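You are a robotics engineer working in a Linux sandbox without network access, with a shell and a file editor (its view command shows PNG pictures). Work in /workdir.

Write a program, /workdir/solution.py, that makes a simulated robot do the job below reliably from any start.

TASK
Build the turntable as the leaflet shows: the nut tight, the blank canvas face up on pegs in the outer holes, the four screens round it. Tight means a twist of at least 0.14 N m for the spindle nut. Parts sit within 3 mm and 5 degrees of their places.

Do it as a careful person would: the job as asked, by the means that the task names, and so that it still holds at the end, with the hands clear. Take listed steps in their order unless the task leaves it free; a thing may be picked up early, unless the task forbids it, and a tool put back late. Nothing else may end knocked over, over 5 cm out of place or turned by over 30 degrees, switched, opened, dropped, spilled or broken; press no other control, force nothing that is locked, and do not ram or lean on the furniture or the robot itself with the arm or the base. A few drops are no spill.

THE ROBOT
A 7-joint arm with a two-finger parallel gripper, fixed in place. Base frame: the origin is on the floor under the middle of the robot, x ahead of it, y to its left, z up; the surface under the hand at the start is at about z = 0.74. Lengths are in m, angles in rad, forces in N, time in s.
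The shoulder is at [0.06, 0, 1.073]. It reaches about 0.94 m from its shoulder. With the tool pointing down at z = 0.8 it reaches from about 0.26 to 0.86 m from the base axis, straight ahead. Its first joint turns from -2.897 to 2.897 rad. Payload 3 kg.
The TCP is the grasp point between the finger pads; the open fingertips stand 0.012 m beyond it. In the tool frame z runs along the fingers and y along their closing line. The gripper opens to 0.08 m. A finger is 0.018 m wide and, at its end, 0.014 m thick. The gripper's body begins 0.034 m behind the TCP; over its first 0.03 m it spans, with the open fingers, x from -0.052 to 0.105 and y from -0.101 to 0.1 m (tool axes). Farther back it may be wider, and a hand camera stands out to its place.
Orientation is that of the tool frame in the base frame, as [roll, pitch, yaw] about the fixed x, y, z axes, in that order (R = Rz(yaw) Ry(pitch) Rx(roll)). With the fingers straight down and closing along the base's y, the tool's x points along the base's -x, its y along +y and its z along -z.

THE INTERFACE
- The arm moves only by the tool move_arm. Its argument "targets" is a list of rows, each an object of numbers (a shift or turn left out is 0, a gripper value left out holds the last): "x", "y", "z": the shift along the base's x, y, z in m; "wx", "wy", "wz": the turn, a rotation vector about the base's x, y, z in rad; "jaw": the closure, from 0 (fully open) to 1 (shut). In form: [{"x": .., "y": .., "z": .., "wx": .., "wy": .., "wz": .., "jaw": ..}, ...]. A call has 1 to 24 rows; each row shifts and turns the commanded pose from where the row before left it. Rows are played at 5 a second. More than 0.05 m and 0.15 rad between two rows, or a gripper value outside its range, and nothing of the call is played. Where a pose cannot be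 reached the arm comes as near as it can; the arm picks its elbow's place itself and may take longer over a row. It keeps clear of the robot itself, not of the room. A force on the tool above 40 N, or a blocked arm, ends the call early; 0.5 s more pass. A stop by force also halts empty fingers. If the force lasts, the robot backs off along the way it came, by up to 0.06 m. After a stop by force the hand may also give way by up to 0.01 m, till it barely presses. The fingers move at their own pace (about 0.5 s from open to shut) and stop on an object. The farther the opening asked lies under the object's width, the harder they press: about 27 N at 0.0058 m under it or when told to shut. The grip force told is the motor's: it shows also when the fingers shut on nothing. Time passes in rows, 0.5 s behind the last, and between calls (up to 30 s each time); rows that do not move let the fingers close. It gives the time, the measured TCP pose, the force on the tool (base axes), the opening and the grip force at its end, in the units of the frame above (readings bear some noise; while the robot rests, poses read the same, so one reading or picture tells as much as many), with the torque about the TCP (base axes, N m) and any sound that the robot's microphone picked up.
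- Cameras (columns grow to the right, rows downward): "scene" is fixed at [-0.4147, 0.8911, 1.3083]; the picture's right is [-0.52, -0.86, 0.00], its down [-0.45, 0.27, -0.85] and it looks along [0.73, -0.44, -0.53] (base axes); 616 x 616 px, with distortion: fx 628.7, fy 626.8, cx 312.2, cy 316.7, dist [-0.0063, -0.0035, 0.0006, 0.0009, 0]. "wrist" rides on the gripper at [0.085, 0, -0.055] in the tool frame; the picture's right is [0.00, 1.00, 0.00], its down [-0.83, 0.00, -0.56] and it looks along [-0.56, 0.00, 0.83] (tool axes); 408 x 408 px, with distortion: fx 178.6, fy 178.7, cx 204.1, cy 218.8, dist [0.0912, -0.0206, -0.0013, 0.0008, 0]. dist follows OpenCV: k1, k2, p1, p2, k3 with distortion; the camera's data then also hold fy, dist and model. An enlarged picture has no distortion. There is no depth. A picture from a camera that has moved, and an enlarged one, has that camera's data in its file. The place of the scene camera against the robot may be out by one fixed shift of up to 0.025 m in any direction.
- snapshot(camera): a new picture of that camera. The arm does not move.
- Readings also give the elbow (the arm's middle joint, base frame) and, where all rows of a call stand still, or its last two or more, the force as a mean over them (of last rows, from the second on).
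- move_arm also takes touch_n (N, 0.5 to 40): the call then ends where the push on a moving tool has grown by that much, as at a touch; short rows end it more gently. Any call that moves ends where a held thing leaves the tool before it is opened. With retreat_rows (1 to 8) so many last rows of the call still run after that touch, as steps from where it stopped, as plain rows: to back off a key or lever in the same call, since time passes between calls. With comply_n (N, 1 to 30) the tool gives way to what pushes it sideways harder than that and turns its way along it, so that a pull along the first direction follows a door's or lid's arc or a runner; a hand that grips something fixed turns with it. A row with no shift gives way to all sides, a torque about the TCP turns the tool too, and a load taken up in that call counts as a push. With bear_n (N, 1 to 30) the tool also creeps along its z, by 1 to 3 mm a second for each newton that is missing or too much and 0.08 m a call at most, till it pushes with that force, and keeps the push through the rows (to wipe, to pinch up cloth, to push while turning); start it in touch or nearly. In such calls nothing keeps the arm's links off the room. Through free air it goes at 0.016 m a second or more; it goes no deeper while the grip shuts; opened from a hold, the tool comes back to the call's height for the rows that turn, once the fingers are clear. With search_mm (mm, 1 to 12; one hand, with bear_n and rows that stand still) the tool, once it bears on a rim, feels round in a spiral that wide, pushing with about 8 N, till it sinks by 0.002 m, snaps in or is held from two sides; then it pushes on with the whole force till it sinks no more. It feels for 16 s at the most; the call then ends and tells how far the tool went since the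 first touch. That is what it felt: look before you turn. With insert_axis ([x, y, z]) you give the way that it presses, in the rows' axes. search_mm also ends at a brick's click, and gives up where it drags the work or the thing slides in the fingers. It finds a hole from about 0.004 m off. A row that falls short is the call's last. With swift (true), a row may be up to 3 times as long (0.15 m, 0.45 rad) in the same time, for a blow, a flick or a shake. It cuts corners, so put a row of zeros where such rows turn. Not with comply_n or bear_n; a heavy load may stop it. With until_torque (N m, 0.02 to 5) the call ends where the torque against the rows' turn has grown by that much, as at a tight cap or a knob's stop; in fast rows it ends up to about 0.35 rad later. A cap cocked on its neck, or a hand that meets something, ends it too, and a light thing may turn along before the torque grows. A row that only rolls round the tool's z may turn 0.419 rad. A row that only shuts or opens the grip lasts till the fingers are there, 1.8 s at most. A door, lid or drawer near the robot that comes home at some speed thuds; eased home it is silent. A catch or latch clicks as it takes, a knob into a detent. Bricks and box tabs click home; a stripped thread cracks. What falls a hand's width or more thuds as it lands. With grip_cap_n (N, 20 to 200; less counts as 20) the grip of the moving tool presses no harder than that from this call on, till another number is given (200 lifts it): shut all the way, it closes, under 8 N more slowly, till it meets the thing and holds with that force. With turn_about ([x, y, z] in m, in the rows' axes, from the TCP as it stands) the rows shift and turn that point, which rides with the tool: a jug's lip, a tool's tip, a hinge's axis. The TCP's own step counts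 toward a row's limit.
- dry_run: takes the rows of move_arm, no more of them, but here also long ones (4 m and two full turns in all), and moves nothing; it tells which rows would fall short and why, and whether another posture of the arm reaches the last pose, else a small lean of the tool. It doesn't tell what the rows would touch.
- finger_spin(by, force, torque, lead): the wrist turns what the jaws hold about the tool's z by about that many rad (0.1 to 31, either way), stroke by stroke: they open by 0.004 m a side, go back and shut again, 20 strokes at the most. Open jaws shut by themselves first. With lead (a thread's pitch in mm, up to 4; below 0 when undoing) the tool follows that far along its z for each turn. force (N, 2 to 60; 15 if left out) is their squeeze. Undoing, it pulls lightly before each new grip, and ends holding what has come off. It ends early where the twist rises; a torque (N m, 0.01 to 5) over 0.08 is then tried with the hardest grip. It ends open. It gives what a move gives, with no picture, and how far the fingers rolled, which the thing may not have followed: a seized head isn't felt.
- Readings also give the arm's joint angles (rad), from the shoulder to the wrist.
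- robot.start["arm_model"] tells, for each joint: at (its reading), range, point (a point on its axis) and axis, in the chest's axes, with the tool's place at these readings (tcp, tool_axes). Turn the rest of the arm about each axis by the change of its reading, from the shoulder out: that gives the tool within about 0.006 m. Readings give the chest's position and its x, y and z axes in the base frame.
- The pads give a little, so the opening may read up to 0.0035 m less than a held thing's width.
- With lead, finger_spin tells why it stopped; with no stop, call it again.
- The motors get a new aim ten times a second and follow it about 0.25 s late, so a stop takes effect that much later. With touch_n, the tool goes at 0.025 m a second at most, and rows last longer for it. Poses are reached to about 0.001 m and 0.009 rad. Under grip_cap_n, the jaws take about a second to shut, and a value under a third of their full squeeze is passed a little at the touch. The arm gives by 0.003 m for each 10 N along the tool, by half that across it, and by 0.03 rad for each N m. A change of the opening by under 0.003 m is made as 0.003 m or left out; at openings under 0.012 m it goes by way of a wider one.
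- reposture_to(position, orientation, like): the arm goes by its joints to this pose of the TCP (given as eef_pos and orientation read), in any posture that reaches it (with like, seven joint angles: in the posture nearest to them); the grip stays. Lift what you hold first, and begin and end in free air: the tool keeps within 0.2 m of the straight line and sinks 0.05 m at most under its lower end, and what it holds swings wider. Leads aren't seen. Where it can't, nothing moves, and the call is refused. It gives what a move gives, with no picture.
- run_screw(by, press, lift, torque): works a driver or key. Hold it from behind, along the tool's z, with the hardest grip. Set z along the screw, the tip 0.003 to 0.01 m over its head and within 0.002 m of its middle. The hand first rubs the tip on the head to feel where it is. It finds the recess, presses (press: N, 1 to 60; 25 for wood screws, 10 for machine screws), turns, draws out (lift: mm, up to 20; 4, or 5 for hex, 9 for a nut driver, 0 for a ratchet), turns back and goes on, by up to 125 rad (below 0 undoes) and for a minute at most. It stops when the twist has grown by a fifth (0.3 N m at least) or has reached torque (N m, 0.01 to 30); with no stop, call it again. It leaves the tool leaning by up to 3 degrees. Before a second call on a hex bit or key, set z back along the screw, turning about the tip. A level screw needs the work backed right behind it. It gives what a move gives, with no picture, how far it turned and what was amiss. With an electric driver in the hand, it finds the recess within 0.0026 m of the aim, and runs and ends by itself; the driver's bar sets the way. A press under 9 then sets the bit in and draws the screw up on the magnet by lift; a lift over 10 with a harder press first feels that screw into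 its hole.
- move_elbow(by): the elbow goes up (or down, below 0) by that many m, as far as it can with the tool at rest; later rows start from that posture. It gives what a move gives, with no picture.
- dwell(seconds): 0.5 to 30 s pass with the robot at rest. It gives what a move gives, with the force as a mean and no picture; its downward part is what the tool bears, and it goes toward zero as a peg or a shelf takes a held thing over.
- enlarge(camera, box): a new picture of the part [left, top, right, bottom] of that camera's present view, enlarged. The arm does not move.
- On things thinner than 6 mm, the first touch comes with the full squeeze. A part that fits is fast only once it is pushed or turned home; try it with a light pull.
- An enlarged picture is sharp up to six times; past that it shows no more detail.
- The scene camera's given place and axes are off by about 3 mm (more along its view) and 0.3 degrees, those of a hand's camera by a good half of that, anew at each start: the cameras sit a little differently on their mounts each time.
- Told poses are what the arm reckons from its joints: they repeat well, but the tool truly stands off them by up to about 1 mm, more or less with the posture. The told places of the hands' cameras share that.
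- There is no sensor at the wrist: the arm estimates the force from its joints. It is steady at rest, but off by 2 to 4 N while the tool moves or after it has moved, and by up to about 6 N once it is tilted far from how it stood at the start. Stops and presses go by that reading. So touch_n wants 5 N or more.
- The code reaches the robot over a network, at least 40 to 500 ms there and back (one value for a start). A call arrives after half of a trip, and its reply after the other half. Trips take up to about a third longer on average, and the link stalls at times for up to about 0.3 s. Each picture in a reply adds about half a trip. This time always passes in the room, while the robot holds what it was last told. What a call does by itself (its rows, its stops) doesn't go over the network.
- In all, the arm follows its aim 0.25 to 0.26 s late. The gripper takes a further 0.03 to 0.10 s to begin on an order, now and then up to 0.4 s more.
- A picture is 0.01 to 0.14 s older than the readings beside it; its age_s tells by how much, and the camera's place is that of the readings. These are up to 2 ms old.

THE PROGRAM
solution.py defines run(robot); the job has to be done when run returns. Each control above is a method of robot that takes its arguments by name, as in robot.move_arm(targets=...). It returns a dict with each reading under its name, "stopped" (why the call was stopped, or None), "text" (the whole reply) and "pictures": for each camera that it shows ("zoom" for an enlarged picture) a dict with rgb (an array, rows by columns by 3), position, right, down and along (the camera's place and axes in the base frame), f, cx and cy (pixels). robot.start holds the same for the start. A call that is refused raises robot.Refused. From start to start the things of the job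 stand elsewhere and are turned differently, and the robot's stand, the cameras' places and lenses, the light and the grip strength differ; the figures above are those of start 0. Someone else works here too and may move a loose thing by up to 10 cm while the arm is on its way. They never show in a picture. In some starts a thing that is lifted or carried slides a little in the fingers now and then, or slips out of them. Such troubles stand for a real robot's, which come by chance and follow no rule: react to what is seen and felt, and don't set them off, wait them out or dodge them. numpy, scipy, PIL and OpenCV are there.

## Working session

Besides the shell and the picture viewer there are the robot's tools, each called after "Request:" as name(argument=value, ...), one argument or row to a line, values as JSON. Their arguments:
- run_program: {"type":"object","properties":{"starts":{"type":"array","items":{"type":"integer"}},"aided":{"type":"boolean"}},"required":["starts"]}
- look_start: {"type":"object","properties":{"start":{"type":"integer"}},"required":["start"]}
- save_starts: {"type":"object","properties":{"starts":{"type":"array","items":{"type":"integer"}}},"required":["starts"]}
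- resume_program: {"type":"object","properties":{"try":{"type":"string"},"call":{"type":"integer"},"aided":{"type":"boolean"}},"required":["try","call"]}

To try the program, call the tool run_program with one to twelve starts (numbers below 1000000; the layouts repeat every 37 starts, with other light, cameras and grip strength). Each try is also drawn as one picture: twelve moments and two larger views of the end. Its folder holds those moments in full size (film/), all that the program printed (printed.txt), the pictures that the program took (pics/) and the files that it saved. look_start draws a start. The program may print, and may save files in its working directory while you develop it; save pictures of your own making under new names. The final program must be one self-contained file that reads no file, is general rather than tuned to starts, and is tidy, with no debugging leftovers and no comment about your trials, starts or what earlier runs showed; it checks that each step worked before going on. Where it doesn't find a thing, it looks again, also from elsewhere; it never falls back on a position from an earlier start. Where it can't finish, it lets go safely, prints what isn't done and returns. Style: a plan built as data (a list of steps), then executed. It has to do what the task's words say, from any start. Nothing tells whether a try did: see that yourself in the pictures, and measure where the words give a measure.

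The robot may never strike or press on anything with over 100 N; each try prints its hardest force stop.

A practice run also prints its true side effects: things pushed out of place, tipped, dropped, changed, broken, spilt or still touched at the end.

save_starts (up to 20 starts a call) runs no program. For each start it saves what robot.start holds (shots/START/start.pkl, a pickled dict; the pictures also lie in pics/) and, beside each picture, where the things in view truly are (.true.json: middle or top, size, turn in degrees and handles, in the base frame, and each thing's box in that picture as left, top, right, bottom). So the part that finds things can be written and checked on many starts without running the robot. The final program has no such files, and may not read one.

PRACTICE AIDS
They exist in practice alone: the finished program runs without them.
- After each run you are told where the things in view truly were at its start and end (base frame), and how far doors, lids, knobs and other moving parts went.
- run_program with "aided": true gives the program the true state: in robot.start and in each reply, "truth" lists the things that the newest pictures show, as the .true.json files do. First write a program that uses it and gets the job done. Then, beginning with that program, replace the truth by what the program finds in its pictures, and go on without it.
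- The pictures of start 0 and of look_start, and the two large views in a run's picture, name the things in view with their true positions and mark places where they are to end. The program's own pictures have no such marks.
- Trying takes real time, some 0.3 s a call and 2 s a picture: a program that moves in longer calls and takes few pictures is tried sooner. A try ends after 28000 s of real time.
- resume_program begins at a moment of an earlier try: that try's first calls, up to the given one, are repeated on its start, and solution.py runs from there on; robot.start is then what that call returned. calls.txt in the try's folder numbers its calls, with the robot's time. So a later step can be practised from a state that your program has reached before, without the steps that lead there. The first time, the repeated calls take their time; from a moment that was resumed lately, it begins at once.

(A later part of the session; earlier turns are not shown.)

```bash
cd /workdir && cat src/h_building.py src/z_run.py dev/hook.py dev/build.sh dev/fits.py dev/V.py
```

```text
# ---------------------------------------------------------------- the turntable

SPINDLE_TOP = 72 * MM


class Builder(Worker):
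    """The steps of the leaflet."""

    def need(self, name):
        if name not in self.things:
            raise Trouble(f"the {name} is not found")
        return self.things[name]

    def prepare(self):
        """Measures how the camera sits on the hand, then finds the parts."""
        self.arm.error, share = camera_error(self.arm.finger_pictures())
        if share < 0.25:
            self.arm.go(shift(z=0.05) @ self.arm.tool @ turn(z=0.5))
            raise Trouble("the fingers are not seen clearly")
        self.look_over_table()

    def measure_base(self):
        base, pictures = self.need("base"), []
        headings = yaw_of(base.pose) + np.arange(4) * np.pi / 2
        self.visit(*[pointing_down(at(base.pose) + 0.19 * UP, heading) for heading in headings])
        pictures = [self.arm.picture(carry(base.pose, post) + 0.03 * UP, 0.045) for post in grid(*[(-0.12, 0.12)] * 2, (0,))]
        self.locate(base, pictures, on_table(), 0, self.mounted, least=0.2)

    def spindle_aim(self, seat):
        """Measures the spindle anew, for a seat on it."""
        spindle = self.things["spindle"]
        relative = inv(spindle.pose) @ seat

        def aim(pictures):
            pictures.append(self.arm.picture(carry(spindle.pose, [(0, 0, 0.04), (0, 0, SPINDLE_TOP)]), 14 * MM))
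            self.locate(spindle, pictures, np.r_[1.5 * MM, 1.5 * MM, 0.4 * MM, 0, 0, 0],
                        3 * MM * (len(pictures) == 1), self.mounted, least=0.2)
            return spindle.pose @ relative
        return aim

    def seat(self, stance, entry, aim, beyond=2.5 * MM):
        """Lowers the load into its seat, with new looks and more feeling if it is held up."""
        for attempt in range(3):
            seat = self.bring(stance, entry, aim)
            left = self.lower(seat, beyond)
            if left > 2 * MM:
                left = self.lower(seat, beyond, force=12)
            if left < 2 * MM:
                return seat
            self.arm.go(shift(z=entry + 0.02 - left) @ self.arm.tool, speed=0.04)
        raise Trouble(f"the {self.load.thing.name} does not go home")

    def confirm(self, thing, within=2.2 * MM):
        """Checks that a thing sits where it was put, and counts it as mounted."""
        wanted = thing.pose
        spread = np.r_[0.7 * MM, 0.7 * MM, 2 * MM, 0.02, 0.02, 0.04 * bool(kind_of(thing.name).period)]
        self.locate(thing, [self.arm.picture(corners(thing))], spread, least=0.25)
        off = untwist(inv(wanted) @ thing.pose)
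        if np.linalg.norm(off[:3]) > within or np.linalg.norm(off[3:]) > 4 * DEG:
            raise Trouble(f"the {thing.name} does not sit right")
        thing.pose = wanted @ turn(z=off[5])
        self.mounted.append(thing.name)

    def thread_on(self, name, height, like="base", quarters=(0,), drop=0.0):
        """Puts a part on the spindle, at a height over the table, turned by quarters from another."""
        thing, axle = self.need(name), self.things["spindle"].pose
        yaw = yaw_of(self.things[like].pose)
        goals = [flat(*at(axle) + (height + drop) * UP, yaw + k * np.pi / 2) for k in quarters]
        stance = self.fetch(thing, goals)
        seat = self.seat(stance, SPINDLE_TOP - height - drop, self.spindle_aim(stance.pose), 0 if drop else 2.5 * MM)
        self.release(shift(z=-drop) @ seat)
        self.confirm(thing)

    def tighten_nut(self, torque):
        arm, nut, axle = self.arm, self.need("nut"), self.things["spindle"].pose
        upright = [grip for grip in grips_for(nut) if grip.pose[2, 2] < -0.9999]
        stance = self.fetch(nut, [axle @ shift(z=SPINDLE_TOP - MM)], upright)
        seat = self.seat(stance, MM, self.spindle_aim(stance.pose))
        self.load = None
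        for _ in range(6):
            stopped = arm.note(arm.robot.finger_spin(by=20, force=15, torque=torque, lead=1.25))
            if stopped and "torque asked" in stopped:
                break
        else:
            raise Trouble("the nut does not get tight")
        nut.pose = seat @ shift(z=-7 * MM)
        arm.go(shift(z=0.045) @ arm.tool)
        self.confirm(nut)

    def holes(self):
        """The outer holes of the cross that have no peg yet, as the arm and the peg's pose there."""
        seats = [(self.things[name], shift(x, 0, 24 * MM)) for name in ("yellow arm", "orange arm") for x in (-0.08, 0.08)]
        pegs = [at(self.things[name].pose) for name in PEGS if name in self.mounted]
        return [(bar, hole) for bar, hole in seats if all(np.linalg.norm(at(bar.pose @ hole) - peg) > 0.03 for peg in pegs)]

    def turning(self):
        return [name for name in self.mounted if name not in ("base", "spindle", "nut", *SCREENS)]

    def insert_peg(self):
        holes = self.holes()
        goals = [bar.pose @ hole for bar, hole in holes]
        pegs = [self.things[name] for name in PEGS if name in self.things and name not in self.mounted]
        if not pegs:
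            raise Trouble("no loose peg is found")
        pegs.sort(key=lambda peg: not lies(peg))
        plans = ((peg, self.room(peg).transfer(peg, goals, self.arm.joints)) for peg in pegs)
        peg = next((peg for peg, plan in plans if plan and plan[1].cost < 4), pegs[0])
        stance = self.fetch(peg, goals)
        bar, hole = holes[stance.goal]
        relative = inv(bar.pose) @ stance.pose

        def aim(pictures):
            pictures.append(self.arm.picture(carry(bar.pose @ hole, (0, 0, -0.015)), 0.035))
            self.locate(bar, pictures, np.r_[1.5 * MM, 1.5 * MM, 0.4 * MM, 0, 0, 0.03],
                        3 * MM * (len(pictures) == 1), self.turning(), least=0.25)
            return bar.pose @ relative

        self.release(self.seat(stance, 13 * MM, aim))
        self.confirm(peg)

    def recover(self, attempt):
        """Frees the hand and looks over the table again."""
        if self.load and self.arm.width > self.load.grip.width - 6 * MM:
            raise SystemExit('holding')
        self.load = None
        self.arm.go(shift(z=0.06) @ self.arm.tool, speed=0.05)
        if self.things:
            self.look_over_table(attempt * 12 * DEG)


PLAN = [
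    ("find the parts", Builder.prepare, {}),
    ("measure the base", Builder.measure_base, {}),
    ("slide ring on the spindle", Builder.thread_on, dict(name="slide ring", height=14 * MM, drop=19 * MM)),
    ("hub on the ring", Builder.thread_on, dict(name="hub", height=26 * MM)),
    ("yellow arm in the hub", Builder.thread_on, dict(name="yellow arm", height=40 * MM, like="hub", quarters=(0, 1))),
    ("orange arm across it", Builder.thread_on, dict(name="orange arm", height=40 * MM, like="yellow arm", quarters=(1,))),
    ("collar on the cross", Builder.thread_on, dict(name="collar", height=54 * MM)),
    ("nut tight", Builder.tighten_nut, dict(torque=0.2)),
    *[(f"peg {k} in an outer hole", Builder.insert_peg, {}) for k in (1, 2, 3, 4)],
]
ATTEMPTS = 4


def run(robot):
    builder = Builder(robot)
    for index, (title, step, arguments) in enumerate(PLAN):
        for attempt in range(ATTEMPTS):
            try:
                if attempt:
                    builder.recover(attempt - 1)
                step(builder, **arguments)
                break
            except Trouble as trouble:
                print(f"{title}: {trouble}")
        else:
            print("Not done: " + "; ".join(title for title, _, _ in PLAN[index:]))
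            return


# ---- development hook
import pickle, time, traceback, sys
LOG = []; FITS = []; TAG = ['']; EXTRA = {}; TRACE = []; LAST = {}
def trace(*a): TRACE.append(f"{LAST.get('t',0):6.1f} c{LAST.get('n',0)} " + ' '.join(str(x) for x in a))
class Spy:
    def __init__(s, r): s.r = r; s.start = r.start; s.Refused = r.Refused
    def __getattr__(s, n):
        def call(**k):
            r = getattr(s.r, n)(**k); LAST['n'] = LAST.get('n', 0) + 1; LAST['t'] = r.get('time_s', LAST.get('t', 0))
            if r.get('truth'): LAST['truth'] = r['truth']
            odd = {a: b for a, b in r.items() if b and a not in ('time_s','eef_pos','orientation','force','torque','width','finger_force','joint angles','elbow','chest position','chest axes','text','pictures','truth','mean force','mean torque',"joints allow a turn about the tool's z of")}
            if odd: trace('   ', n, odd, 'tcp', np.round(r.get('eef_pos', 0), 4), 'F', r.get('force'), 'w', r.get('width'))
            return r
        return call
_crop = Arm.crop
def _logged(self, middle, size):
    p = _crop(self, middle, size); p.n = len(LOG); p.truth = LAST.get('truth')
    LOG.append(dict(rgb=cv2.imencode('.png', np.uint8(p.rgb))[1], f=p.f, centre=p.centre, tool=p.tool, mount=p.mount, opening=p.opening, error=self.error, q=self.joints, tag=TAG[0], truth=p.truth))
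    return p
Arm.crop = _logged
_fit = fit
def fit(thing, pictures, spread, others=(), axes=None, **k):
    before = thing.pose; sh = _fit(thing, pictures, spread, others, axes, **k)
    who = sys._getframe(1).f_code.co_name
    if who != 'settle':
        who = sys._getframe(2).f_code.co_name if who == 'locate' else who
        W = LAST['b'].things.get(thing.name); ref = W.pose if W is not None and W is not thing else before
        if who == 'see_load': ref = pictures[-1].tool @ inv(LAST['b'].load.grip.pose)
        F = moved_to(axes if axes is not None else np.eye(4), at(ref)); d = untwist(inv(F) @ thing.pose @ inv(ref) @ F)
        tr = ''
        if pictures[-1].truth:
            c = carry(thing.pose, (thing.shape.corners.min(0) + thing.shape.corners.max(0)) / 2)
            t = min(pictures[-1].truth, key=lambda t: np.linalg.norm(c - t['centre']))
            if thing.name != 'spindle': tr = f"| true-est {((t['centre'] - c) * 1e3).round(1)} tilt {t['tilt']}"
        trace(f'{who} {thing.name} p{pictures[-1].n} sh {sh:.2f} d', (d[:3] * 1e3).round(1), (d[3:] / DEG).round(1), 'at', at(thing.pose).round(4), tr)
        FITS.append(dict(who=who, name=thing.name, pose=thing.pose, ref=ref, pics=[p.n for p in pictures], share=sh, others=[(t.name, t.pose) for t in others]))
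    return sh
def _wrap(cls, name, after=None):
    f = getattr(cls, name)
    def g(self, *a, **k):
        LAST['b'] = self; TAG[0] = name
        try: r = f(self, *a, **k)
        except Trouble as e: trace('!!', name, e); raise
        if after: trace(name, after(self, r, *a, **k))
        return r
    setattr(cls, name, g)
_wrap(Worker, '__init__')
_wrap(Worker, 'look_over_table', lambda b, r, *a: ' '.join(f"{n}{'(L)' * int(lies(t))}{at(t.pose)[:2].round(3)}" for n, t in b.things.items() if n not in b.mounted))
_wrap(Worker, 'lower', lambda b, r, *a, **k: f'left {r*1e3:.1f}')
_wrap(Worker, 'take', lambda b, r, t, g, s: f'{t.name} lean {np.arctan2(-g.pose[2,0],-g.pose[2,2])/DEG:.0f} cost {s.cost:.1f} w {b.arm.width}')
for _n in ('travel', 'release', 'move_aside'): _wrap(Worker, _n)
_run = run
def run(robot):
    np.set_printoptions(precision=4, suppress=True, linewidth=170)
    t0 = time.process_time()
    try: _run(Spy(robot))
    except BaseException: trace(traceback.format_exc()); print(traceback.format_exc()[-600:])
    finally:
        trace('cpu', time.process_time() - t0)
        b = LAST['b']
        pickle.dump(dict(log=LOG, fits=FITS, things=[(n, t.pose) for n, t in b.things.items()], mounted=b.mounted, **EXTRA), open('log.pkl', 'wb')); open('trace.txt', 'w').write('\n'.join(TRACE) + '\n')
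cd /workdir; cat src/[a-y]_*.py ${1:-src/z_run.py} dev/hook.py > solution.py; python -m py_compile solution.py && python -m pyflakes solution.py 2>/dev/null; wc -l solution.py
# usage: fits.py run pic... : draws the fits that used these pictures last
exec(open('dev/V.py').read())
D=pickle.load(open(glob.glob(f'runs/{sys.argv[1]}*/log.pkl')[0],'rb')); ims=[]
SH=lambda n:{'spindle':SPINDLE,'stand':STAND,'screen':SCREEN}.get(n.rstrip(' 1234')) or kind_of(n).shape
for n in map(int,sys.argv[2:]):
    p=mkpic(D['log'][n]); F=[f for f in D['fits'] if f['pics'][-1]==n] or [f for f in D['fits'] if n in f['pics']]
    im=draw(p,[Thing(f['name'],SH(f['name']),f['pose']) for f in F],[Thing(a,SH(a),b) for f in F[:1] for a,b in f['others']] if len(F)==1 else [],gain=1.2)
    cv2.putText(im,f"{n} "+' '.join(f"{f['name']} {f['share']:.2f}" for f in F[:2]),(8,28),0,.9,(255,255,0),2); ims.append(im)
sheet(ims,min(4,len(ims)) if len(ims)!=6 else 3,size=450 if len(ims)>3 and len(ims)!=6 else 560)
import glob,pickle,sys,time,os,json
sys.path.insert(0,'/workdir/dev')
from show import sheet
for f in sorted(glob.glob('/workdir/src/[a-y]_*.py')): exec(compile(open(f).read(),f,'exec'))
np.set_printoptions(precision=4,suppress=True,linewidth=170)
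def mkpic(e,error=None):
    p=Picture.__new__(Picture)
    p.rgb=np.float32(cv2.imdecode(e['rgb'],1)); p.f=e['f']; p.centre=e['centre']; p.tool=e['tool']; p.mount=e['mount']; p.opening=e['opening']; p._tensors={}
    p.correct(e['error'] if error is None else error); p.tag=e['tag']; p.q=e['q']; return p
def load(run):
    D=pickle.load(open(glob.glob(f'/workdir/runs/{run}/log.pkl')[0],'rb')); E=D['log'][-1]['error']
    return [mkpic(e,E) for e in D['log']],D
def draw(pic,things,others=(),k=2,gain=1,crop=None):
    im=cv2.resize(np.uint8(np.clip(255*(pic.rgb/255)**(1/gain),0,255)),None,fx=k,fy=k,interpolation=cv2.INTER_CUBIC)
    for t in things:
        pts,n=outline(t,pic,others,spacing=5)
        for u in (pic.project(pts)+.5)*k-.5: cv2.circle(im,tuple(np.int32(u*16)),14,(0,255,255),-1,cv2.LINE_AA,4)
    return im
def true_thing(t):
    n=t['name']; c=t['centre']; y=t['yaw']*DEG
    S={'turntable base':BASE,'slide ring':RING,'hub':HUB,'yellow arm':YELLOW,'orange arm':ORANGE,'brass collar':COLLAR,'spindle nut':NUT,'canvas peg':PEG,'blank canvas':CANVAS,'splash screen':SCREEN}[n]
    if n=='canvas peg': return Thing(n,S,flat(*c,y-np.pi/2)@turn(y=np.pi/2) if t['tilt']>45 else flat(*c,y))
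    return Thing(n,S,flat(c[0],c[1],t['foot_top_z'][0],y))
def truths(s): return [true_thing(t) for t in json.load(open(f'/workdir/shots/{s%37}/pics/000_scene.true.json'))['things']]
```

```bash
cd /workdir && ls runs && cat runs/017_start20/trace.txt && cat dev/e6.py && cat dev/t_plan.py && cat dev/show.py
```

```text
002_start1
004_start3
005_start3
006_start5
007_start5
008_start20
009_start20
010_start20
011_start20
012_start20
013_start20
014_start0
014_start20
014_start3
014_start5
015_start0
016_start1
016_start18
016_start2
016_start22
016_start25
016_start27
016_start29
016_start3
016_start31
016_start32
016_start4
016_start7
017_start17
017_start20
   1.8 c2     move_arm {"joints allow a turn about the tool's z of": [1.222, -5.76]} tcp [0.1628 0.366  1.006 ] F [0.0, 0.0, 0.0] w 0.0302
   2.8 c3     move_arm {"joints allow a turn about the tool's z of": [1.222, -5.76]} tcp [0.1628 0.366  1.006 ] F [0.0, 0.0, 0.0] w 0.0302
   5.1 c6     move_arm {"joints allow a turn about the tool's z of": [1.222, -5.76]} tcp [0.1628 0.366  1.006 ] F [0.1, -0.1, 0.0] w 0.08
   6.1 c7     move_arm {"joints allow a turn about the tool's z of": [1.222, -5.76]} tcp [0.1628 0.366  1.006 ] F [0.0, -0.1, 0.0] w 0.08
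  11.9 c12     move_arm {"joints allow a turn about the tool's z of": [2.269, -3.84]} tcp [0.0204 0.4478 1.1948] F [0.9, -0.8, 1.2] w 0.08
  17.3 c20     move_arm {"joints allow a turn about the tool's z of": [2.269, -3.84]} tcp [0.3376 0.3545 1.195 ] F [-1.1, 0.6, 1.3] w 0.08
  23.5 c28     move_arm {"joints allow a turn about the tool's z of": [2.269, -3.84]} tcp [0.5044 0.0711 1.1944] F [-1.3, -0.9, 1.5] w 0.08
  29.1 c36     move_arm {"joints allow a turn about the tool's z of": [2.269, -3.84]} tcp [ 0.4332 -0.2514  1.1949] F [-1.6, -0.4, 1.8] w 0.08
  29.1 c42 look_over_table canvas[0.108 0.596] leaflet[0.38  0.674] holder[0.579 0.28 ] rack[-0.009  0.714] yellow arm[0.456 0.154] orange arm[0.65  0.066] hub[0.672 0.389] slide ring[0.409 0.265] nut[0.528 0.041] collar[0.509 0.115] peg 1[0.709 0.225] peg 2[ 0.494 -0.004] peg 3[0.586 0.445] peg 4[0.344 0.146] stand[0.108 0.596]
  48.3 c45     move_arm {"joints allow a turn about the tool's z of": [1.745, -3.84]} tcp [0.2737 0.4041 0.9301] F [-1.3, -0.6, 1.7] w 0.08
  48.3 c49 measure_base base p31 sh 0.79 d [ 0.3  0.4 -0.1] [-0.  0.  0.] at [0.2733 0.4048 0.7398] | true-est [-0.3  0.2  3.7] tilt 0
  52.2 c50     move_arm {"joints allow a turn about the tool's z of": [1.745, -3.84]} tcp [0.2737 0.404  0.9301] F [-1.4, -0.7, 1.7] w 0.0539
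  54.4 c52 check_neighbours yellow arm p32 sh 0.74 d [0.3 0.5 0. ] [-0.  -0.   0.1] at [0.4564 0.154  0.7401] | true-est [-0.4  0.  -0.1] tilt 0
  54.4 c52 check_neighbours collar p32 sh 0.80 d [ 0.5  0.6 -0. ] [0. 0. 0.] at [0.5093 0.1157 0.7401] | true-est [-0.3  0.3 -0.6] tilt 0
  54.4 c52 check_neighbours peg 4 p32 sh 0.88 d [ 0.4  0.5 -0.1] [ 0. -0. -0.] at [0.3448 0.1467 0.7633] | true-est [ 0.2  0.3 -0.9] tilt 0
  54.4 c53 take slide ring p33 sh 0.76 d [-0.   0.4  0.6] [-0. -0. -0.] at [0.4094 0.2653 0.7406] | true-est [ 0.6 -0.3 -0.6] tilt 0
  56.9 c54     move_arm {"joints allow a turn about the tool's z of": [2.793, -4.538]} tcp [0.4096 0.2652 0.7998] F [-0.5, -0.1, -0.1] w 0.0539
  56.9 c55 take slide ring p34 sh 0.16 d [-1.2 -2.2  0.1] [ 0. -0. -0.] at [0.4082 0.2631 0.7407] | true-est [ 47.8 -31.1  -0.7] tilt 0
  56.9 c55 !! take the slide ring is not where it was
  59.7 c56     move_arm {"joints allow a turn about the tool's z of": [1.92, -4.538]} tcp [0.4092 0.2649 0.8602] F [-0.7, 0.3, 0.8] w 0.0539
  64.6 c58     move_arm {"joints allow a turn about the tool's z of": [2.094, -3.84]} tcp [ 0.4333 -0.2513  1.195 ] F [1.3, 0.0, 1.6] w 0.0539
  70.4 c66     move_arm {"joints allow a turn about the tool's z of": [2.094, -3.84]} tcp [0.5046 0.0703 1.1947] F [0.1, 0.6, 0.6] w 0.0539
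  76.6 c74     move_arm {"joints allow a turn about the tool's z of": [2.269, -3.84]} tcp [0.3372 0.3543 1.1948] F [0.6, 0.4, 2.2] w 0.0539
  82.5 c82     move_arm {"joints allow a turn about the tool's z of": [2.269, -3.84]} tcp [0.0211 0.4481 1.1953] F [-0.2, -1.3, 0.9] w 0.0539
  82.5 c88 look_over_table leaflet[0.38  0.674] holder[0.579 0.28 ] rack[-0.009  0.714] stand[0.108 0.596] canvas[0.108 0.596] yellow arm[0.456 0.154] orange arm[0.65  0.066] hub[0.672 0.389] slide ring[0.456 0.231] nut[0.528 0.041] collar[0.509 0.116] peg 1[ 0.494 -0.004] peg 2[0.709 0.225] peg 3[0.345 0.147] peg 4[0.586 0.445]
  94.1 c89     move_arm {"joints allow a turn about the tool's z of": [2.269, -3.84]} tcp [0.0211 0.4481 1.1953] F [-0.3, -1.2, 0.9] w 0.0539
  98.3 c92 check_neighbours yellow arm p59 sh 0.62 d [-0.4 -0.   0.5] [-0.   0.  -0.2] at [0.456  0.154  0.7406] | true-est [ 0.   0.  -0.6] tilt 0
  98.3 c92 check_neighbours collar p59 sh 0.69 d [-0.6 -0.2 -0. ] [ 0. -0. -0.] at [0.5086 0.1155 0.7401] | true-est [ 0.4  0.5 -0.6] tilt 0
  98.3 c92 check_neighbours peg 3 p59 sh 0.79 d [-0.6 -0.  -0.1] [ 0.  0. -0.] at [0.3442 0.1467 0.7632] | true-est [ 0.8  0.3 -0.8] tilt 0
  98.3 c93 take slide ring p60 sh 0.76 d [0.2 0.1 0.4] [ 0.  0. -0.] at [0.4559 0.231  0.7407] | true-est [ 0.1  1.  -0.7] tilt 0
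 100.8 c94     move_arm {"joints allow a turn about the tool's z of": [4.363, -2.793]} tcp [0.4558 0.2308 0.7995] F [0.8, -0.7, 1.4] w 0.0539
 100.8 c95 take slide ring p61 sh 0.70 d [-0.   0.1 -0.2] [-0. -0. -0.] at [0.4559 0.2311 0.7405] | true-est [ 0.1  0.9 -0.5] tilt 0
 102.6 c96     move_arm {"joints allow a turn about the tool's z of": [4.363, -2.967]} tcp [0.4563 0.2313 0.7687] F [-0.7, -1.4, 0.5] w 0.0539
 103.9 c97     move_arm {"joints allow a turn about the tool's z of": [4.363, -2.967]} tcp [0.4566 0.2314 0.7698] F [-0.6, -1.7, -0.3] w 0.0539
 105.0 c98     move_arm {"joints allow a turn about the tool's z of": [4.363, -2.967]} tcp [0.4555 0.2309 0.7696] F [-0.8, -0.9, 0.5] w 0.0539
 106.2 c99     move_arm {"joints allow a turn about the tool's z of": [4.363, -2.967]} tcp [0.4556 0.2309 0.7696] F [-0.8, -0.8, 0.4] w 0.0539
 107.8 c100     move_arm {"joints allow a turn about the tool's z of": [4.363, -2.967]} tcp [0.4564 0.2318 0.7547] F [-1.5, -0.8, 1.3] w 0.0539
 108.9 c101     move_arm {"joints allow a turn about the tool's z of": [4.538, -2.967]} tcp [0.456  0.2304 0.7549] F [-1.1, -0.4, 1.6] w 0.0539
 110.1 c102     move_arm {"joints allow a turn about the tool's z of": [4.363, -2.967]} tcp [0.4553 0.2318 0.7539] F [-1.3, -0.7, 2.1] w 0.0539
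 111.2 c103     move_arm {"joints allow a turn about the tool's z of": [4.363, -2.967]} tcp [0.456  0.2305 0.7548] F [0.1, -0.4, 0.6] w 0.0539
 112.6 c104     move_arm {"joints allow a turn about the tool's z of": [4.363, -2.967]} tcp [0.4559 0.2305 0.7547] F [0.2, -0.3, 0.7] w 0.0409
 114.4 c105     move_arm {"joints allow a turn about the tool's z of": [4.363, -2.793]} tcp [0.4561 0.2306 0.7842] F [-1.7, 0.9, 0.3] w 0.0409
 114.4 c105 take slide ring lean 0 cost 0.5 w 0.0409
 119.8 c108     move_arm {"joints allow a turn about the tool's z of": [1.745, -4.014]} tcp [0.2729 0.4047 0.8652] F [-1.6, -0.3, 0.6] w 0.0409
 119.8 c109 see_load slide ring p62 sh 0.70 d [-0.4  0.2  0.5] [ 0.1  0.5 -0. ] at [0.2737 0.4058 0.8504] | true-est [-0.8 -0.8  0.6] tilt 0
 119.8 c110 aim spindle p63 sh 0.57 d [0.2 0.3 0.2] [-0. -0. -0.] at [0.2735 0.4051 0.7401] 
 122.2 c111     move_arm {"joints allow a turn about the tool's z of": [2.443, -4.712]} tcp [0.2721 0.4044 0.8371] F [-2.3, -0.6, 1.6] w 0.0409
 122.2 c112 see_load slide ring p64 sh 0.74 d [ 0.1  0.  -0.1] [0.1 0.1 0. ] at [0.2729 0.4052 0.8225] | true-est [ 0.1 -0.3 -0.5] tilt 1
 122.2 c113 aim spindle p65 sh 0.56 d [-0.2 -0.  -0. ] [-0. -0. -0.] at [0.2732 0.4051 0.74  ] 
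 124.4 c114     move_arm {"joints allow a turn about the tool's z of": [2.443, -4.712]} tcp [0.2729 0.4035 0.8302] F [-0.7, 0.0, 1.7] w 0.0409
 125.5 c115     move_arm {"joints allow a turn about the tool's z of": [2.443, -4.712]} tcp [0.2723 0.4047 0.8291] F [-1.5, -0.1, 2.1] w 0.0409
 126.7 c116     move_arm {"joints allow a turn about the tool's z of": [2.443, -4.712]} tcp [0.2727 0.4044 0.8301] F [-0.7, -0.9, 1.7] w 0.0409
 127.8 c117     move_arm {"joints allow a turn about the tool's z of": [2.443, -4.712]} tcp [0.2725 0.4043 0.8291] F [-0.6, -1.3, 2.3] w 0.0409
 131.0 c118     move_arm {"joints allow a turn about the tool's z of": [2.443, -4.712]} tcp [0.2729 0.4044 0.787 ] F [0.0, 0.0, 2.9] w 0.0409
 131.0 c118 lower left -0.6
 132.3 c119     move_arm {"joints allow a turn about the tool's z of": [2.443, -4.712]} tcp [0.2729 0.4045 0.7872] F [-0.2, 0.3, 1.9] w 0.0539
 133.9 c120     move_arm {"joints allow a turn about the tool's z of": [2.443, -4.712]} tcp [0.2726 0.4044 0.8072] F [0.5, -0.4, 1.7] w 0.0539
 135.3 c121     move_arm {"joints allow a turn about the tool's z of": [1.92, -4.712]} tcp [0.2728 0.4043 0.8425] F [-1.6, -0.2, 0.8] w 0.0539
 135.3 c122 confirm slide ring p66 sh 0.86 d [-0.3 -0.2  0.6] [ 0.  -0.2  0. ] at [0.2729 0.4048 0.7547] | true-est [ 0.1  0.2 -0.7] tilt 0
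 138.4 c123     move_arm {"joints allow a turn about the tool's z of": [1.92, -4.712]} tcp [0.2728 0.4043 0.8424] F [-1.5, -0.4, 0.9] w 0.0699
 142.9 c126 check_neighbours peg 4 p67 sh 0.82 d [-0.1  1.1 -0. ] [-0.  0.  0.] at [0.5857 0.4465 0.7628] | true-est [ 0.3  0.5 -0.4] tilt 0
 142.9 c127 take hub p68 sh 0.62 d [0.1 0.6 0.6] [-0.  0.  0.] at [0.672  0.3891 0.7404] | true-est [-0.   0.9 -0.4] tilt 0
 145.4 c128     move_arm {"joints allow a turn about the tool's z of": [4.014, -2.443]} tcp [0.6723 0.3897 0.8043] F [-0.2, 0.9, 2.3] w 0.0699
 145.4 c129 take hub p69 sh 0.61 d [-0.2  0.  -0.3] [-0. -0. -0.] at [0.6718 0.3891 0.7401] | true-est [ 0.2  0.9 -0.1] tilt 0
 147.1 c130     move_arm {"joints allow a turn about the tool's z of": [4.014, -2.443]} tcp [0.6723 0.3892 0.7893] F [-0.9, 0.6, 2.0] w 0.0699
 148.2 c131     move_arm {"joints allow a turn about the tool's z of": [4.014, -2.443]} tcp [0.6723 0.3892 0.7894] F [-0.9, 0.6, 2.0] w 0.0699
 149.4 c132     move_arm {"joints allow a turn about the tool's z of": [4.014, -2.443]} tcp [0.6714 0.3889 0.7893] F [-1.1, 0.1, 1.2] w 0.0699
 150.5 c133     move_arm {"joints allow a turn about the tool's z of": [4.014, -2.443]} tcp [0.6723 0.3891 0.7892] F [-1.9, -0.1, 1.1] w 0.0699
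 152.7 c134     move_arm {"joints allow a turn about the tool's z of": [4.014, -2.443]} tcp [0.6716 0.389  0.759 ] F [-0.9, -0.5, 0.0] w 0.0699
 154.1 c135     move_arm {"joints allow a turn about the tool's z of": [4.014, -2.443]} tcp [0.6715 0.389  0.7593] F [-0.9, -0.2, 0.0] w 0.0571
 155.8 c136     move_arm {"joints allow a turn about the tool's z of": [4.014, -2.443]} tcp [0.6712 0.3889 0.7891] F [-0.8, 0.4, -1.7] w 0.0571
 155.8 c136 take hub lean 0 cost 0.5 w 0.0571
 157.3 c137     move_arm {"joints allow a turn about the tool's z of": [4.014, -2.269]} tcp [0.6716 0.3891 0.8192] F [-0.6, 0.3, 2.2] w 0.0571
 162.9 c140     move_arm {"joints allow a turn about the tool's z of": [1.745, -4.014]} tcp [0.2732 0.4047 0.8714] F [-0.8, -0.6, 1.8] w 0.0571
 162.9 c141 see_load hub p70 sh 0.69 d [ 0.3  0.3 -0.2] [-0.1  0.1 -0.1] at [0.2733 0.4051 0.852 ] | true-est [-0.3  0.   0. ] tilt 0
 162.9 c142 aim spindle p71 sh 0.67 d [0.1 0.  0.1] [-0. -0. -0.] at [0.2733 0.4051 0.7401] 
 165.3 c143     move_arm {"joints allow a turn about the tool's z of": [1.92, -4.712]} tcp [0.2735 0.4048 0.841 ] F [0.2, 0.1, 2.5] w 0.0571
 165.3 c144 see_load hub p72 sh 0.70 d [ 0.1  0.  -0. ] [ 0.  0. -0.] at [0.2732 0.4049 0.8219] | true-est [-0.1 -0.   0.1] tilt 0
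 165.3 c145 aim spindle p73 sh 0.69 d [-0.4 -0.1  0. ] [-0. -0.  0.] at [0.2729 0.405  0.7401] 
 167.4 c146     move_arm {"joints allow a turn about the tool's z of": [2.443, -4.712]} tcp [0.2732 0.4048 0.835 ] F [-1.1, -1.0, 1.2] w 0.0571
 168.6 c147     move_arm {"joints allow a turn about the tool's z of": [2.443, -4.712]} tcp [0.2731 0.4057 0.8339] F [-0.7, -1.4, 1.5] w 0.0571
 169.8 c148     move_arm {"joints allow a turn about the tool's z of": [2.443, -4.712]} tcp [0.2733 0.4048 0.8337] F [-0.3, -2.0, 1.3] w 0.0571
 170.9 c149     move_arm {"joints allow a turn about the tool's z of": [2.443, -4.712]} tcp [0.2732 0.4055 0.8345] F [-0.8, -2.3, 0.6] w 0.0571
 174.5 c150     move_arm {'stopped': "stopped in row 14: the force on the tool changed by as much as was asked; the commanded pose now lies on the row's line, as far along as the tool got", "joints allow a turn about the tool's z of": [2.443, -4.712], 'stopped in row 14': "the force on the tool changed by as much as was asked; the commanded pose now lies on the row's line, as far along as the tool got"} tcp [0.2734 0.4056 0.7851] F [-1.2, 0.5, 2.0] w 0.0571
 174.5 c150 lower left -0.0
 175.9 c151     move_arm {"joints allow a turn about the tool's z of": [2.443, -4.712]} tcp [0.2734 0.4056 0.7851] F [-1.2, 0.7, 1.6] w 0.0699
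 177.5 c152     move_arm {"joints allow a turn about the tool's z of": [2.443, -4.712]} tcp [0.273  0.4056 0.8048] F [0.7, 1.2, 1.5] w 0.0699
 178.8 c153     move_arm {"joints allow a turn about the tool's z of": [1.92, -4.712]} tcp [0.2731 0.4054 0.8398] F [-0.7, -0.5, 0.4] w 0.0699
 178.8 c154 confirm hub p74 sh 0.69 d [0.3 0.4 0.4] [-0.1  0.1 -0.1] at [0.2731 0.4054 0.7666] | true-est [-0.1 -0.4 -0.6] tilt 0
 180.9 c155     move_arm {"joints allow a turn about the tool's z of": [1.92, -4.712]} tcp [0.2731 0.4055 0.8397] F [-0.7, -0.5, 0.4] w 0.036
 182.3 c156     move_arm {"joints allow a turn about the tool's z of": [1.745, -4.014]} tcp [0.2733 0.4055 0.8705] F [-0.3, -0.8, 2.3] w 0.036
 185.9 c158     move_arm {"joints allow a turn about the tool's z of": [2.443, -3.142]} tcp [0.4307 0.1214 0.8563] F [-2.0, 2.0, 1.8] w 0.036
 185.9 c159 check_neighbours nut p75 sh 0.60 d [ 0.   1.1 -0. ] [0. 0. 0.] at [0.5279 0.042  0.7401] | true-est [ 0.1 -0.   0.4] tilt 0
 185.9 c159 check_neighbours collar p75 sh 0.68 d [ 0.1  0.5 -0. ] [0. 0. 0.] at [0.5088 0.116  0.7401] | true-est [ 0.2  0.  -0.6] tilt 0
 185.9 c159 check_neighbours peg 1 p75 sh 0.93 d [ 0.2  0.9 -0.1] [0. 0. 0.] at [ 0.4946 -0.0033  0.7633] | true-est [ 0.4  0.3 -0.9] tilt 0
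 185.9 c159 check_neighbours peg 3 p75 sh 0.90 d [ 0.6  0.4 -0. ] [-0.  0. -0.] at [0.3448 0.1472 0.7631] | true-est [ 0.2 -0.2 -0.7] tilt 0
 185.9 c160 take yellow arm p76 sh 0.75 d [ 0.3  0.3 -0.4] [-0.  0.  0.] at [0.4563 0.1542 0.7401] | true-est [-0.3 -0.2 -0.1] tilt 0
 188.3 c161     move_arm {"joints allow a turn about the tool's z of": [3.316, -3.84]} tcp [0.4308 0.1208 0.8008] F [-0.9, 1.8, -0.1] w 0.036
 188.3 c162 take yellow arm p77 sh 0.76 d [ 0.2  0.1 -0.3] [-0.  0.  0.] at [0.4564 0.1544 0.7399] | true-est [-0.4 -0.4  0.1] tilt 0
 190.3 c163     move_arm {"joints allow a turn about the tool's z of": [3.316, -3.84]} tcp [0.4315 0.1209 0.7706] F [-0.8, 1.0, 1.5] w 0.036
 191.5 c164     move_arm {"joints allow a turn about the tool's z of": [3.316, -3.84]} tcp [0.4312 0.1217 0.7707] F [-0.6, 1.3, 1.3] w 0.036
 193.0 c165     move_arm {"joints allow a turn about the tool's z of": [3.316, -3.84]} tcp [0.4309 0.122  0.7559] F [-0.9, 1.0, 0.7] w 0.036
 194.2 c166     move_arm {"joints allow a turn about the tool's z of": [3.316, -3.84]} tcp [0.4309 0.122  0.7561] F [-0.9, 0.9, 0.9] w 0.036
 195.4 c167     move_arm {"joints allow a turn about the tool's z of": [3.316, -3.84]} tcp [0.4308 0.1212 0.7549] F [-1.1, 0.5, 0.4] w 0.036
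 196.5 c168     move_arm {"joints allow a turn about the tool's z of": [3.316, -3.84]} tcp [0.4321 0.1216 0.7559] F [-0.5, 0.0, 0.6] w 0.036
 197.9 c169     move_arm {"joints allow a turn about the tool's z of": [3.316, -3.84]} tcp [0.4319 0.122  0.7558] F [-0.6, 0.0, 0.2] w 0.0235
 199.7 c170     move_arm {"joints allow a turn about the tool's z of": [3.316, -3.84]} tcp [0.4313 0.122  0.786 ] F [-2.1, 1.5, -1.4] w 0.0235
 199.7 c170 take yellow arm lean -12 cost 0.4 w 0.0235
 203.2 c172     move_arm {"joints allow a turn about the tool's z of": [2.967, -3.142]} tcp [0.3024 0.3758 0.8678] F [-2.5, -0.3, 0.6] w 0.0235
 203.2 c173 see_load yellow arm p78 sh 0.73 d [ 0.1 -0.5  0. ] [-0.1 -0.   0.1] at [0.2732 0.4047 0.8522] | true-est [ 0.8  0.2 -0.2] tilt 0
 203.2 c174 aim spindle p79 sh 0.00 d [-3. -3.  0.] [0. 0. 0.] at [0.2699 0.402  0.7401] 
 203.2 c174 Traceback (most recent call last):
  File "solution.py", line 1421, in run
    try: _run(Spy(robot))
         ~~~~^^^^^^^^^^^^
  File "solution.py", line 1356, in run
    builder.recover(attempt - 1)
    ~~~~~~~~~~~~~~~^^^^^^^^^^^^^
  File "solution.py", line 1329, in recover
    raise SystemExit('holding')
SystemExit: holding

 203.2 c174 cpu 25.992754684
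def run(robot):
    a=A(robot); rad=np.radians; k=Kin(robot.start)
    np.set_printoptions(precision=4,suppress=True)
    cv=np.array(truth(robot,'blank canvas')[0]['centre']); ty=rad(45); T=Rz(ty)
    def tr(P,*n):
        r=a.zoom('scene',P,.2); return [(x['name'],x['centre'],x['yaw'],x['tilt'],x['foot_top_z']) for x in r['truth'] if x['name'] in n]
    def repost(p,R,seed):
        q=k.ik(np.array(p),R,seed,centre=0)
        a.last=robot.reposture_to(position=list(map(float,p)),orientation=list(Rot.from_matrix(R).as_euler('xyz')),like=list(q)); a.p,a.R=a.meas(); a.show('repost')
    repost(cv+T@[-.13,-.053,.2],side(ty,rad(25),1),[1.6,.3,.18,2.33,-2.02,1.08,-1.94])
    a.go(cv+T@[-.13,-.053,.028],side(ty,rad(25),1),touch_n=10); a.show()
    a.go(cv+T@[-.085,-.053,.028],touch_n=10); a.show()
    # lower pad centre 11 mm under the canvas's edge
    R=side(ty,rad(25),1); up=R[:,1]*np.sign(R[2,1])
    a.go(cv+T@[-.075+.006,-.053,-.0085-.003]+up*.04,touch_n=10,step=.005); a.show('in')
    a.zoom('wrist',cv+T@[-.06,-.02,0],.05); print(tr(a.p,'blank canvas'))
    piv=cv+T@[.065,-.053,-.0085]; th=rad(19); R2=side(ty,th,1); up2=R2[:,1]*np.sign(R2[2,1])
    p2=piv-R2[:,2]*(.14-.009)+up2*.0085
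    rows=a.rows(p2,R2,step=.003)
    for i,r in enumerate(rows): r['jaw']=(i+1)/len(rows)*(1-.024/.08)
    print(len(rows)); a.play(rows); a.show('raised'); print(tr(a.p,'blank canvas'))
    a.grip(0,1,grip_cap_n=40); a.show('shut'); print(tr(a.p,'blank canvas')); a.zoom('wrist',cv+T@[-.03,-.02,.02],.08)
    a.go(a.p+[0,0,.12],step=.02); a.show('up'); a.zoom('wrist',a.p+a.R@[.03,0,0],.07); print(tr(a.p,'blank canvas'))
    b=np.array(truth(robot,'turntable base')[0]['centre'])
    a.go(a.p+[0,0,.15]); q0=np.array(a.last['joint angles']); q1=k.ik(b+T@[.053,-.065,.33],side(ty+np.pi/2,rad(15),1),[.288,.229,.253,2.297,1.183,1.456,-.953])
    for t in np.linspace(0,1,5)[1:]:
        p,R=k.fk(q0+(q1-q0)*t)[:2]; repost(p,R,q0+(q1-q0)*t); print(tr(a.p,'blank canvas') if t==.5 else '')
    a.go(b+T@[.053,-.065,.2],side(ty+np.pi/2,rad(15),1)); a.show('level'); print(tr(a.p,'blank canvas'))
    a.zoom('wrist',a.p+a.R@[.03,0,0],.07)
    a.go(b+T@[.053,-.065,.1],side(ty+np.pi/2,rad(15),1),touch_n=10); a.show('low'); print(tr(a.p,'blank canvas'))
    a.zoom('wrist',a.p+a.R@[.03,0,0],.1)
    pickle.dump(a.log,open('log.pkl','wb'))
exec(open('dev/V.py').read())
NM={'turntable base':'base','blank canvas':'canvas','spindle nut':'nut','brass collar':'collar','canvas peg':'peg','splash screen':'screen'}
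def world(s):
    st=pickle.load(open(f'shots/{s}/start.pkl','rb')); T=truths(s); W={}; n={}
    for t in T:
        t.name=NM.get(t.name,t.name)
        if t.name in('peg','screen'): n[t.name]=n.get(t.name,0)+1; t.name+=f' {n[t.name]}'
        W[t.name]=t
    cv=W['canvas']; ty=0 if abs(wrap(yaw_of(cv.pose),np.pi/2))<.3 else np.pi/4
    F=flat(*at(cv.pose)[:2],TABLE,ty); cv.pose=F@shift(z=.05)
    W['holder']=Thing('holder',HOLDER,F@flat(.11,-.555,0,np.pi/2)); W['stand']=Thing('stand',STAND,cv.pose)
    W['leaflet']=Thing('leaflet',LEAFLET,F@flat(.245,-.24,0,-np.pi/2))
    if os.path.exists(f'/tmp/known{s}.pkl'):
        K=pickle.load(open(f'/tmp/known{s}.pkl','rb')); W['leaflet'].pose=dict(K)['leaflet']
        for t in W.values():
            if t.shape is PEG and lies(t):
                p=min((p for n_,p in K if n_=='peg'),key=lambda p:np.linalg.norm(at(p)-at(t.pose)))
                if p[:3,2]@t.pose[:3,2]<0: t.pose=t.pose@turn(y=np.pi)
    W['base'].pose=moved_to(W['base'].pose,(*at(W['base'].pose)[:2],TABLE))
    W['spindle']=Thing('spindle',SPINDLE,W['base'].pose)
    return st,W
if __name__=='__main__':
  for s in map(int,sys.argv[1:]):
    st,W=world(s); ch=Chain(st); q=np.array(st['joint angles']); B=W['base'].pose; out=[]; t0=time.time()
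    holes=[B@turn(z=k*np.pi/2)@shift(.08,0,.064) for k in range(4)]
    sides=[B@turn(z=k*np.pi/2)@shift(0,.1242,.014) for k in range(4)]
    pegs=sorted([n for n in W if n.startswith('peg')],key=lambda n:not lies(W[n]))
    for name,goals in [('slide ring',[B@shift(z=.034)]),('hub',[B@shift(z=.026)]),('yellow arm',[B@flat(0,0,.04,a) for a in (0,np.pi/2)]),('orange arm',None),('collar',[B@shift(z=.054)]),('nut',[B@shift(z=.064)])]+[(n,holes) for n in pegs]+[(f'screen {k}',sides) for k in (1,2,3,4)]:
        if goals is None: goals=[W['yellow arm'].pose@turn(z=np.pi/2)]
        if name=='screen 1': W['canvas'].pose=B@shift(z=.074)
        t=W[name]; R=Room(ch,[x for x in W.values() if x is not t]); g=grips_for(t)
        if name=='nut': g=[x for x in g if x.pose[2,2]<-.9999]
        r=R.transfer(t,goals,q,g); sl=np.linalg.norm(R.way_out(t))*1e3
        nm=name[:3]+('L' if lies(t) else '')
        if r is None: out.append(f'{nm} NONE(r={np.linalg.norm(at(t.pose)[:2]-ch.shoulder[:2]):.2f})'); k=0
        else:
            grip,take,put=r; k=put.goal; q=put.posture
            lean=np.arctan2(-grip.pose[2,0],-grip.pose[2,2])/DEG
            if abs(lean)>1 or take.cost>2.5 or sl or (grip.opening-grip.width<.01 and name[:3]!='scr'): out.append(f'{nm} {lean:.0f}d{"n" if grip.opening-grip.width<.01 else ""} {take.cost:.1f}/{put.cost:.1f}'+(f' slide{sl:.0f}' if sl else ''))
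        t.pose=goals[k]@(shift(z=-.02) if name=='slide ring' else np.eye(4))
        if len(goals)>2 or name[:3] in('peg','scr'): goals.pop(k)
    print(s,f'{time.time()-t0:.0f}s',' | '.join(out),flush=True)
import pickle,sys,numpy as np
from PIL import Image
def sheet(ims,cols,out='dev/m.png',size=None):
    ims=[Image.fromarray(np.uint8(i)) for i in ims]
    if size: ims=[i.resize((size,size*i.size[1]//i.size[0]),Image.LANCZOS) for i in ims]
    w=max(i.size[0] for i in ims);h=max(i.size[1] for i in ims)
    W=Image.new('RGB',(w*min(cols,len(ims)),h*((len(ims)+cols-1)//cols)))
    for k,i in enumerate(ims): W.paste(i,((k%cols)*w,(k//cols)*h))
    W.save(out)
```

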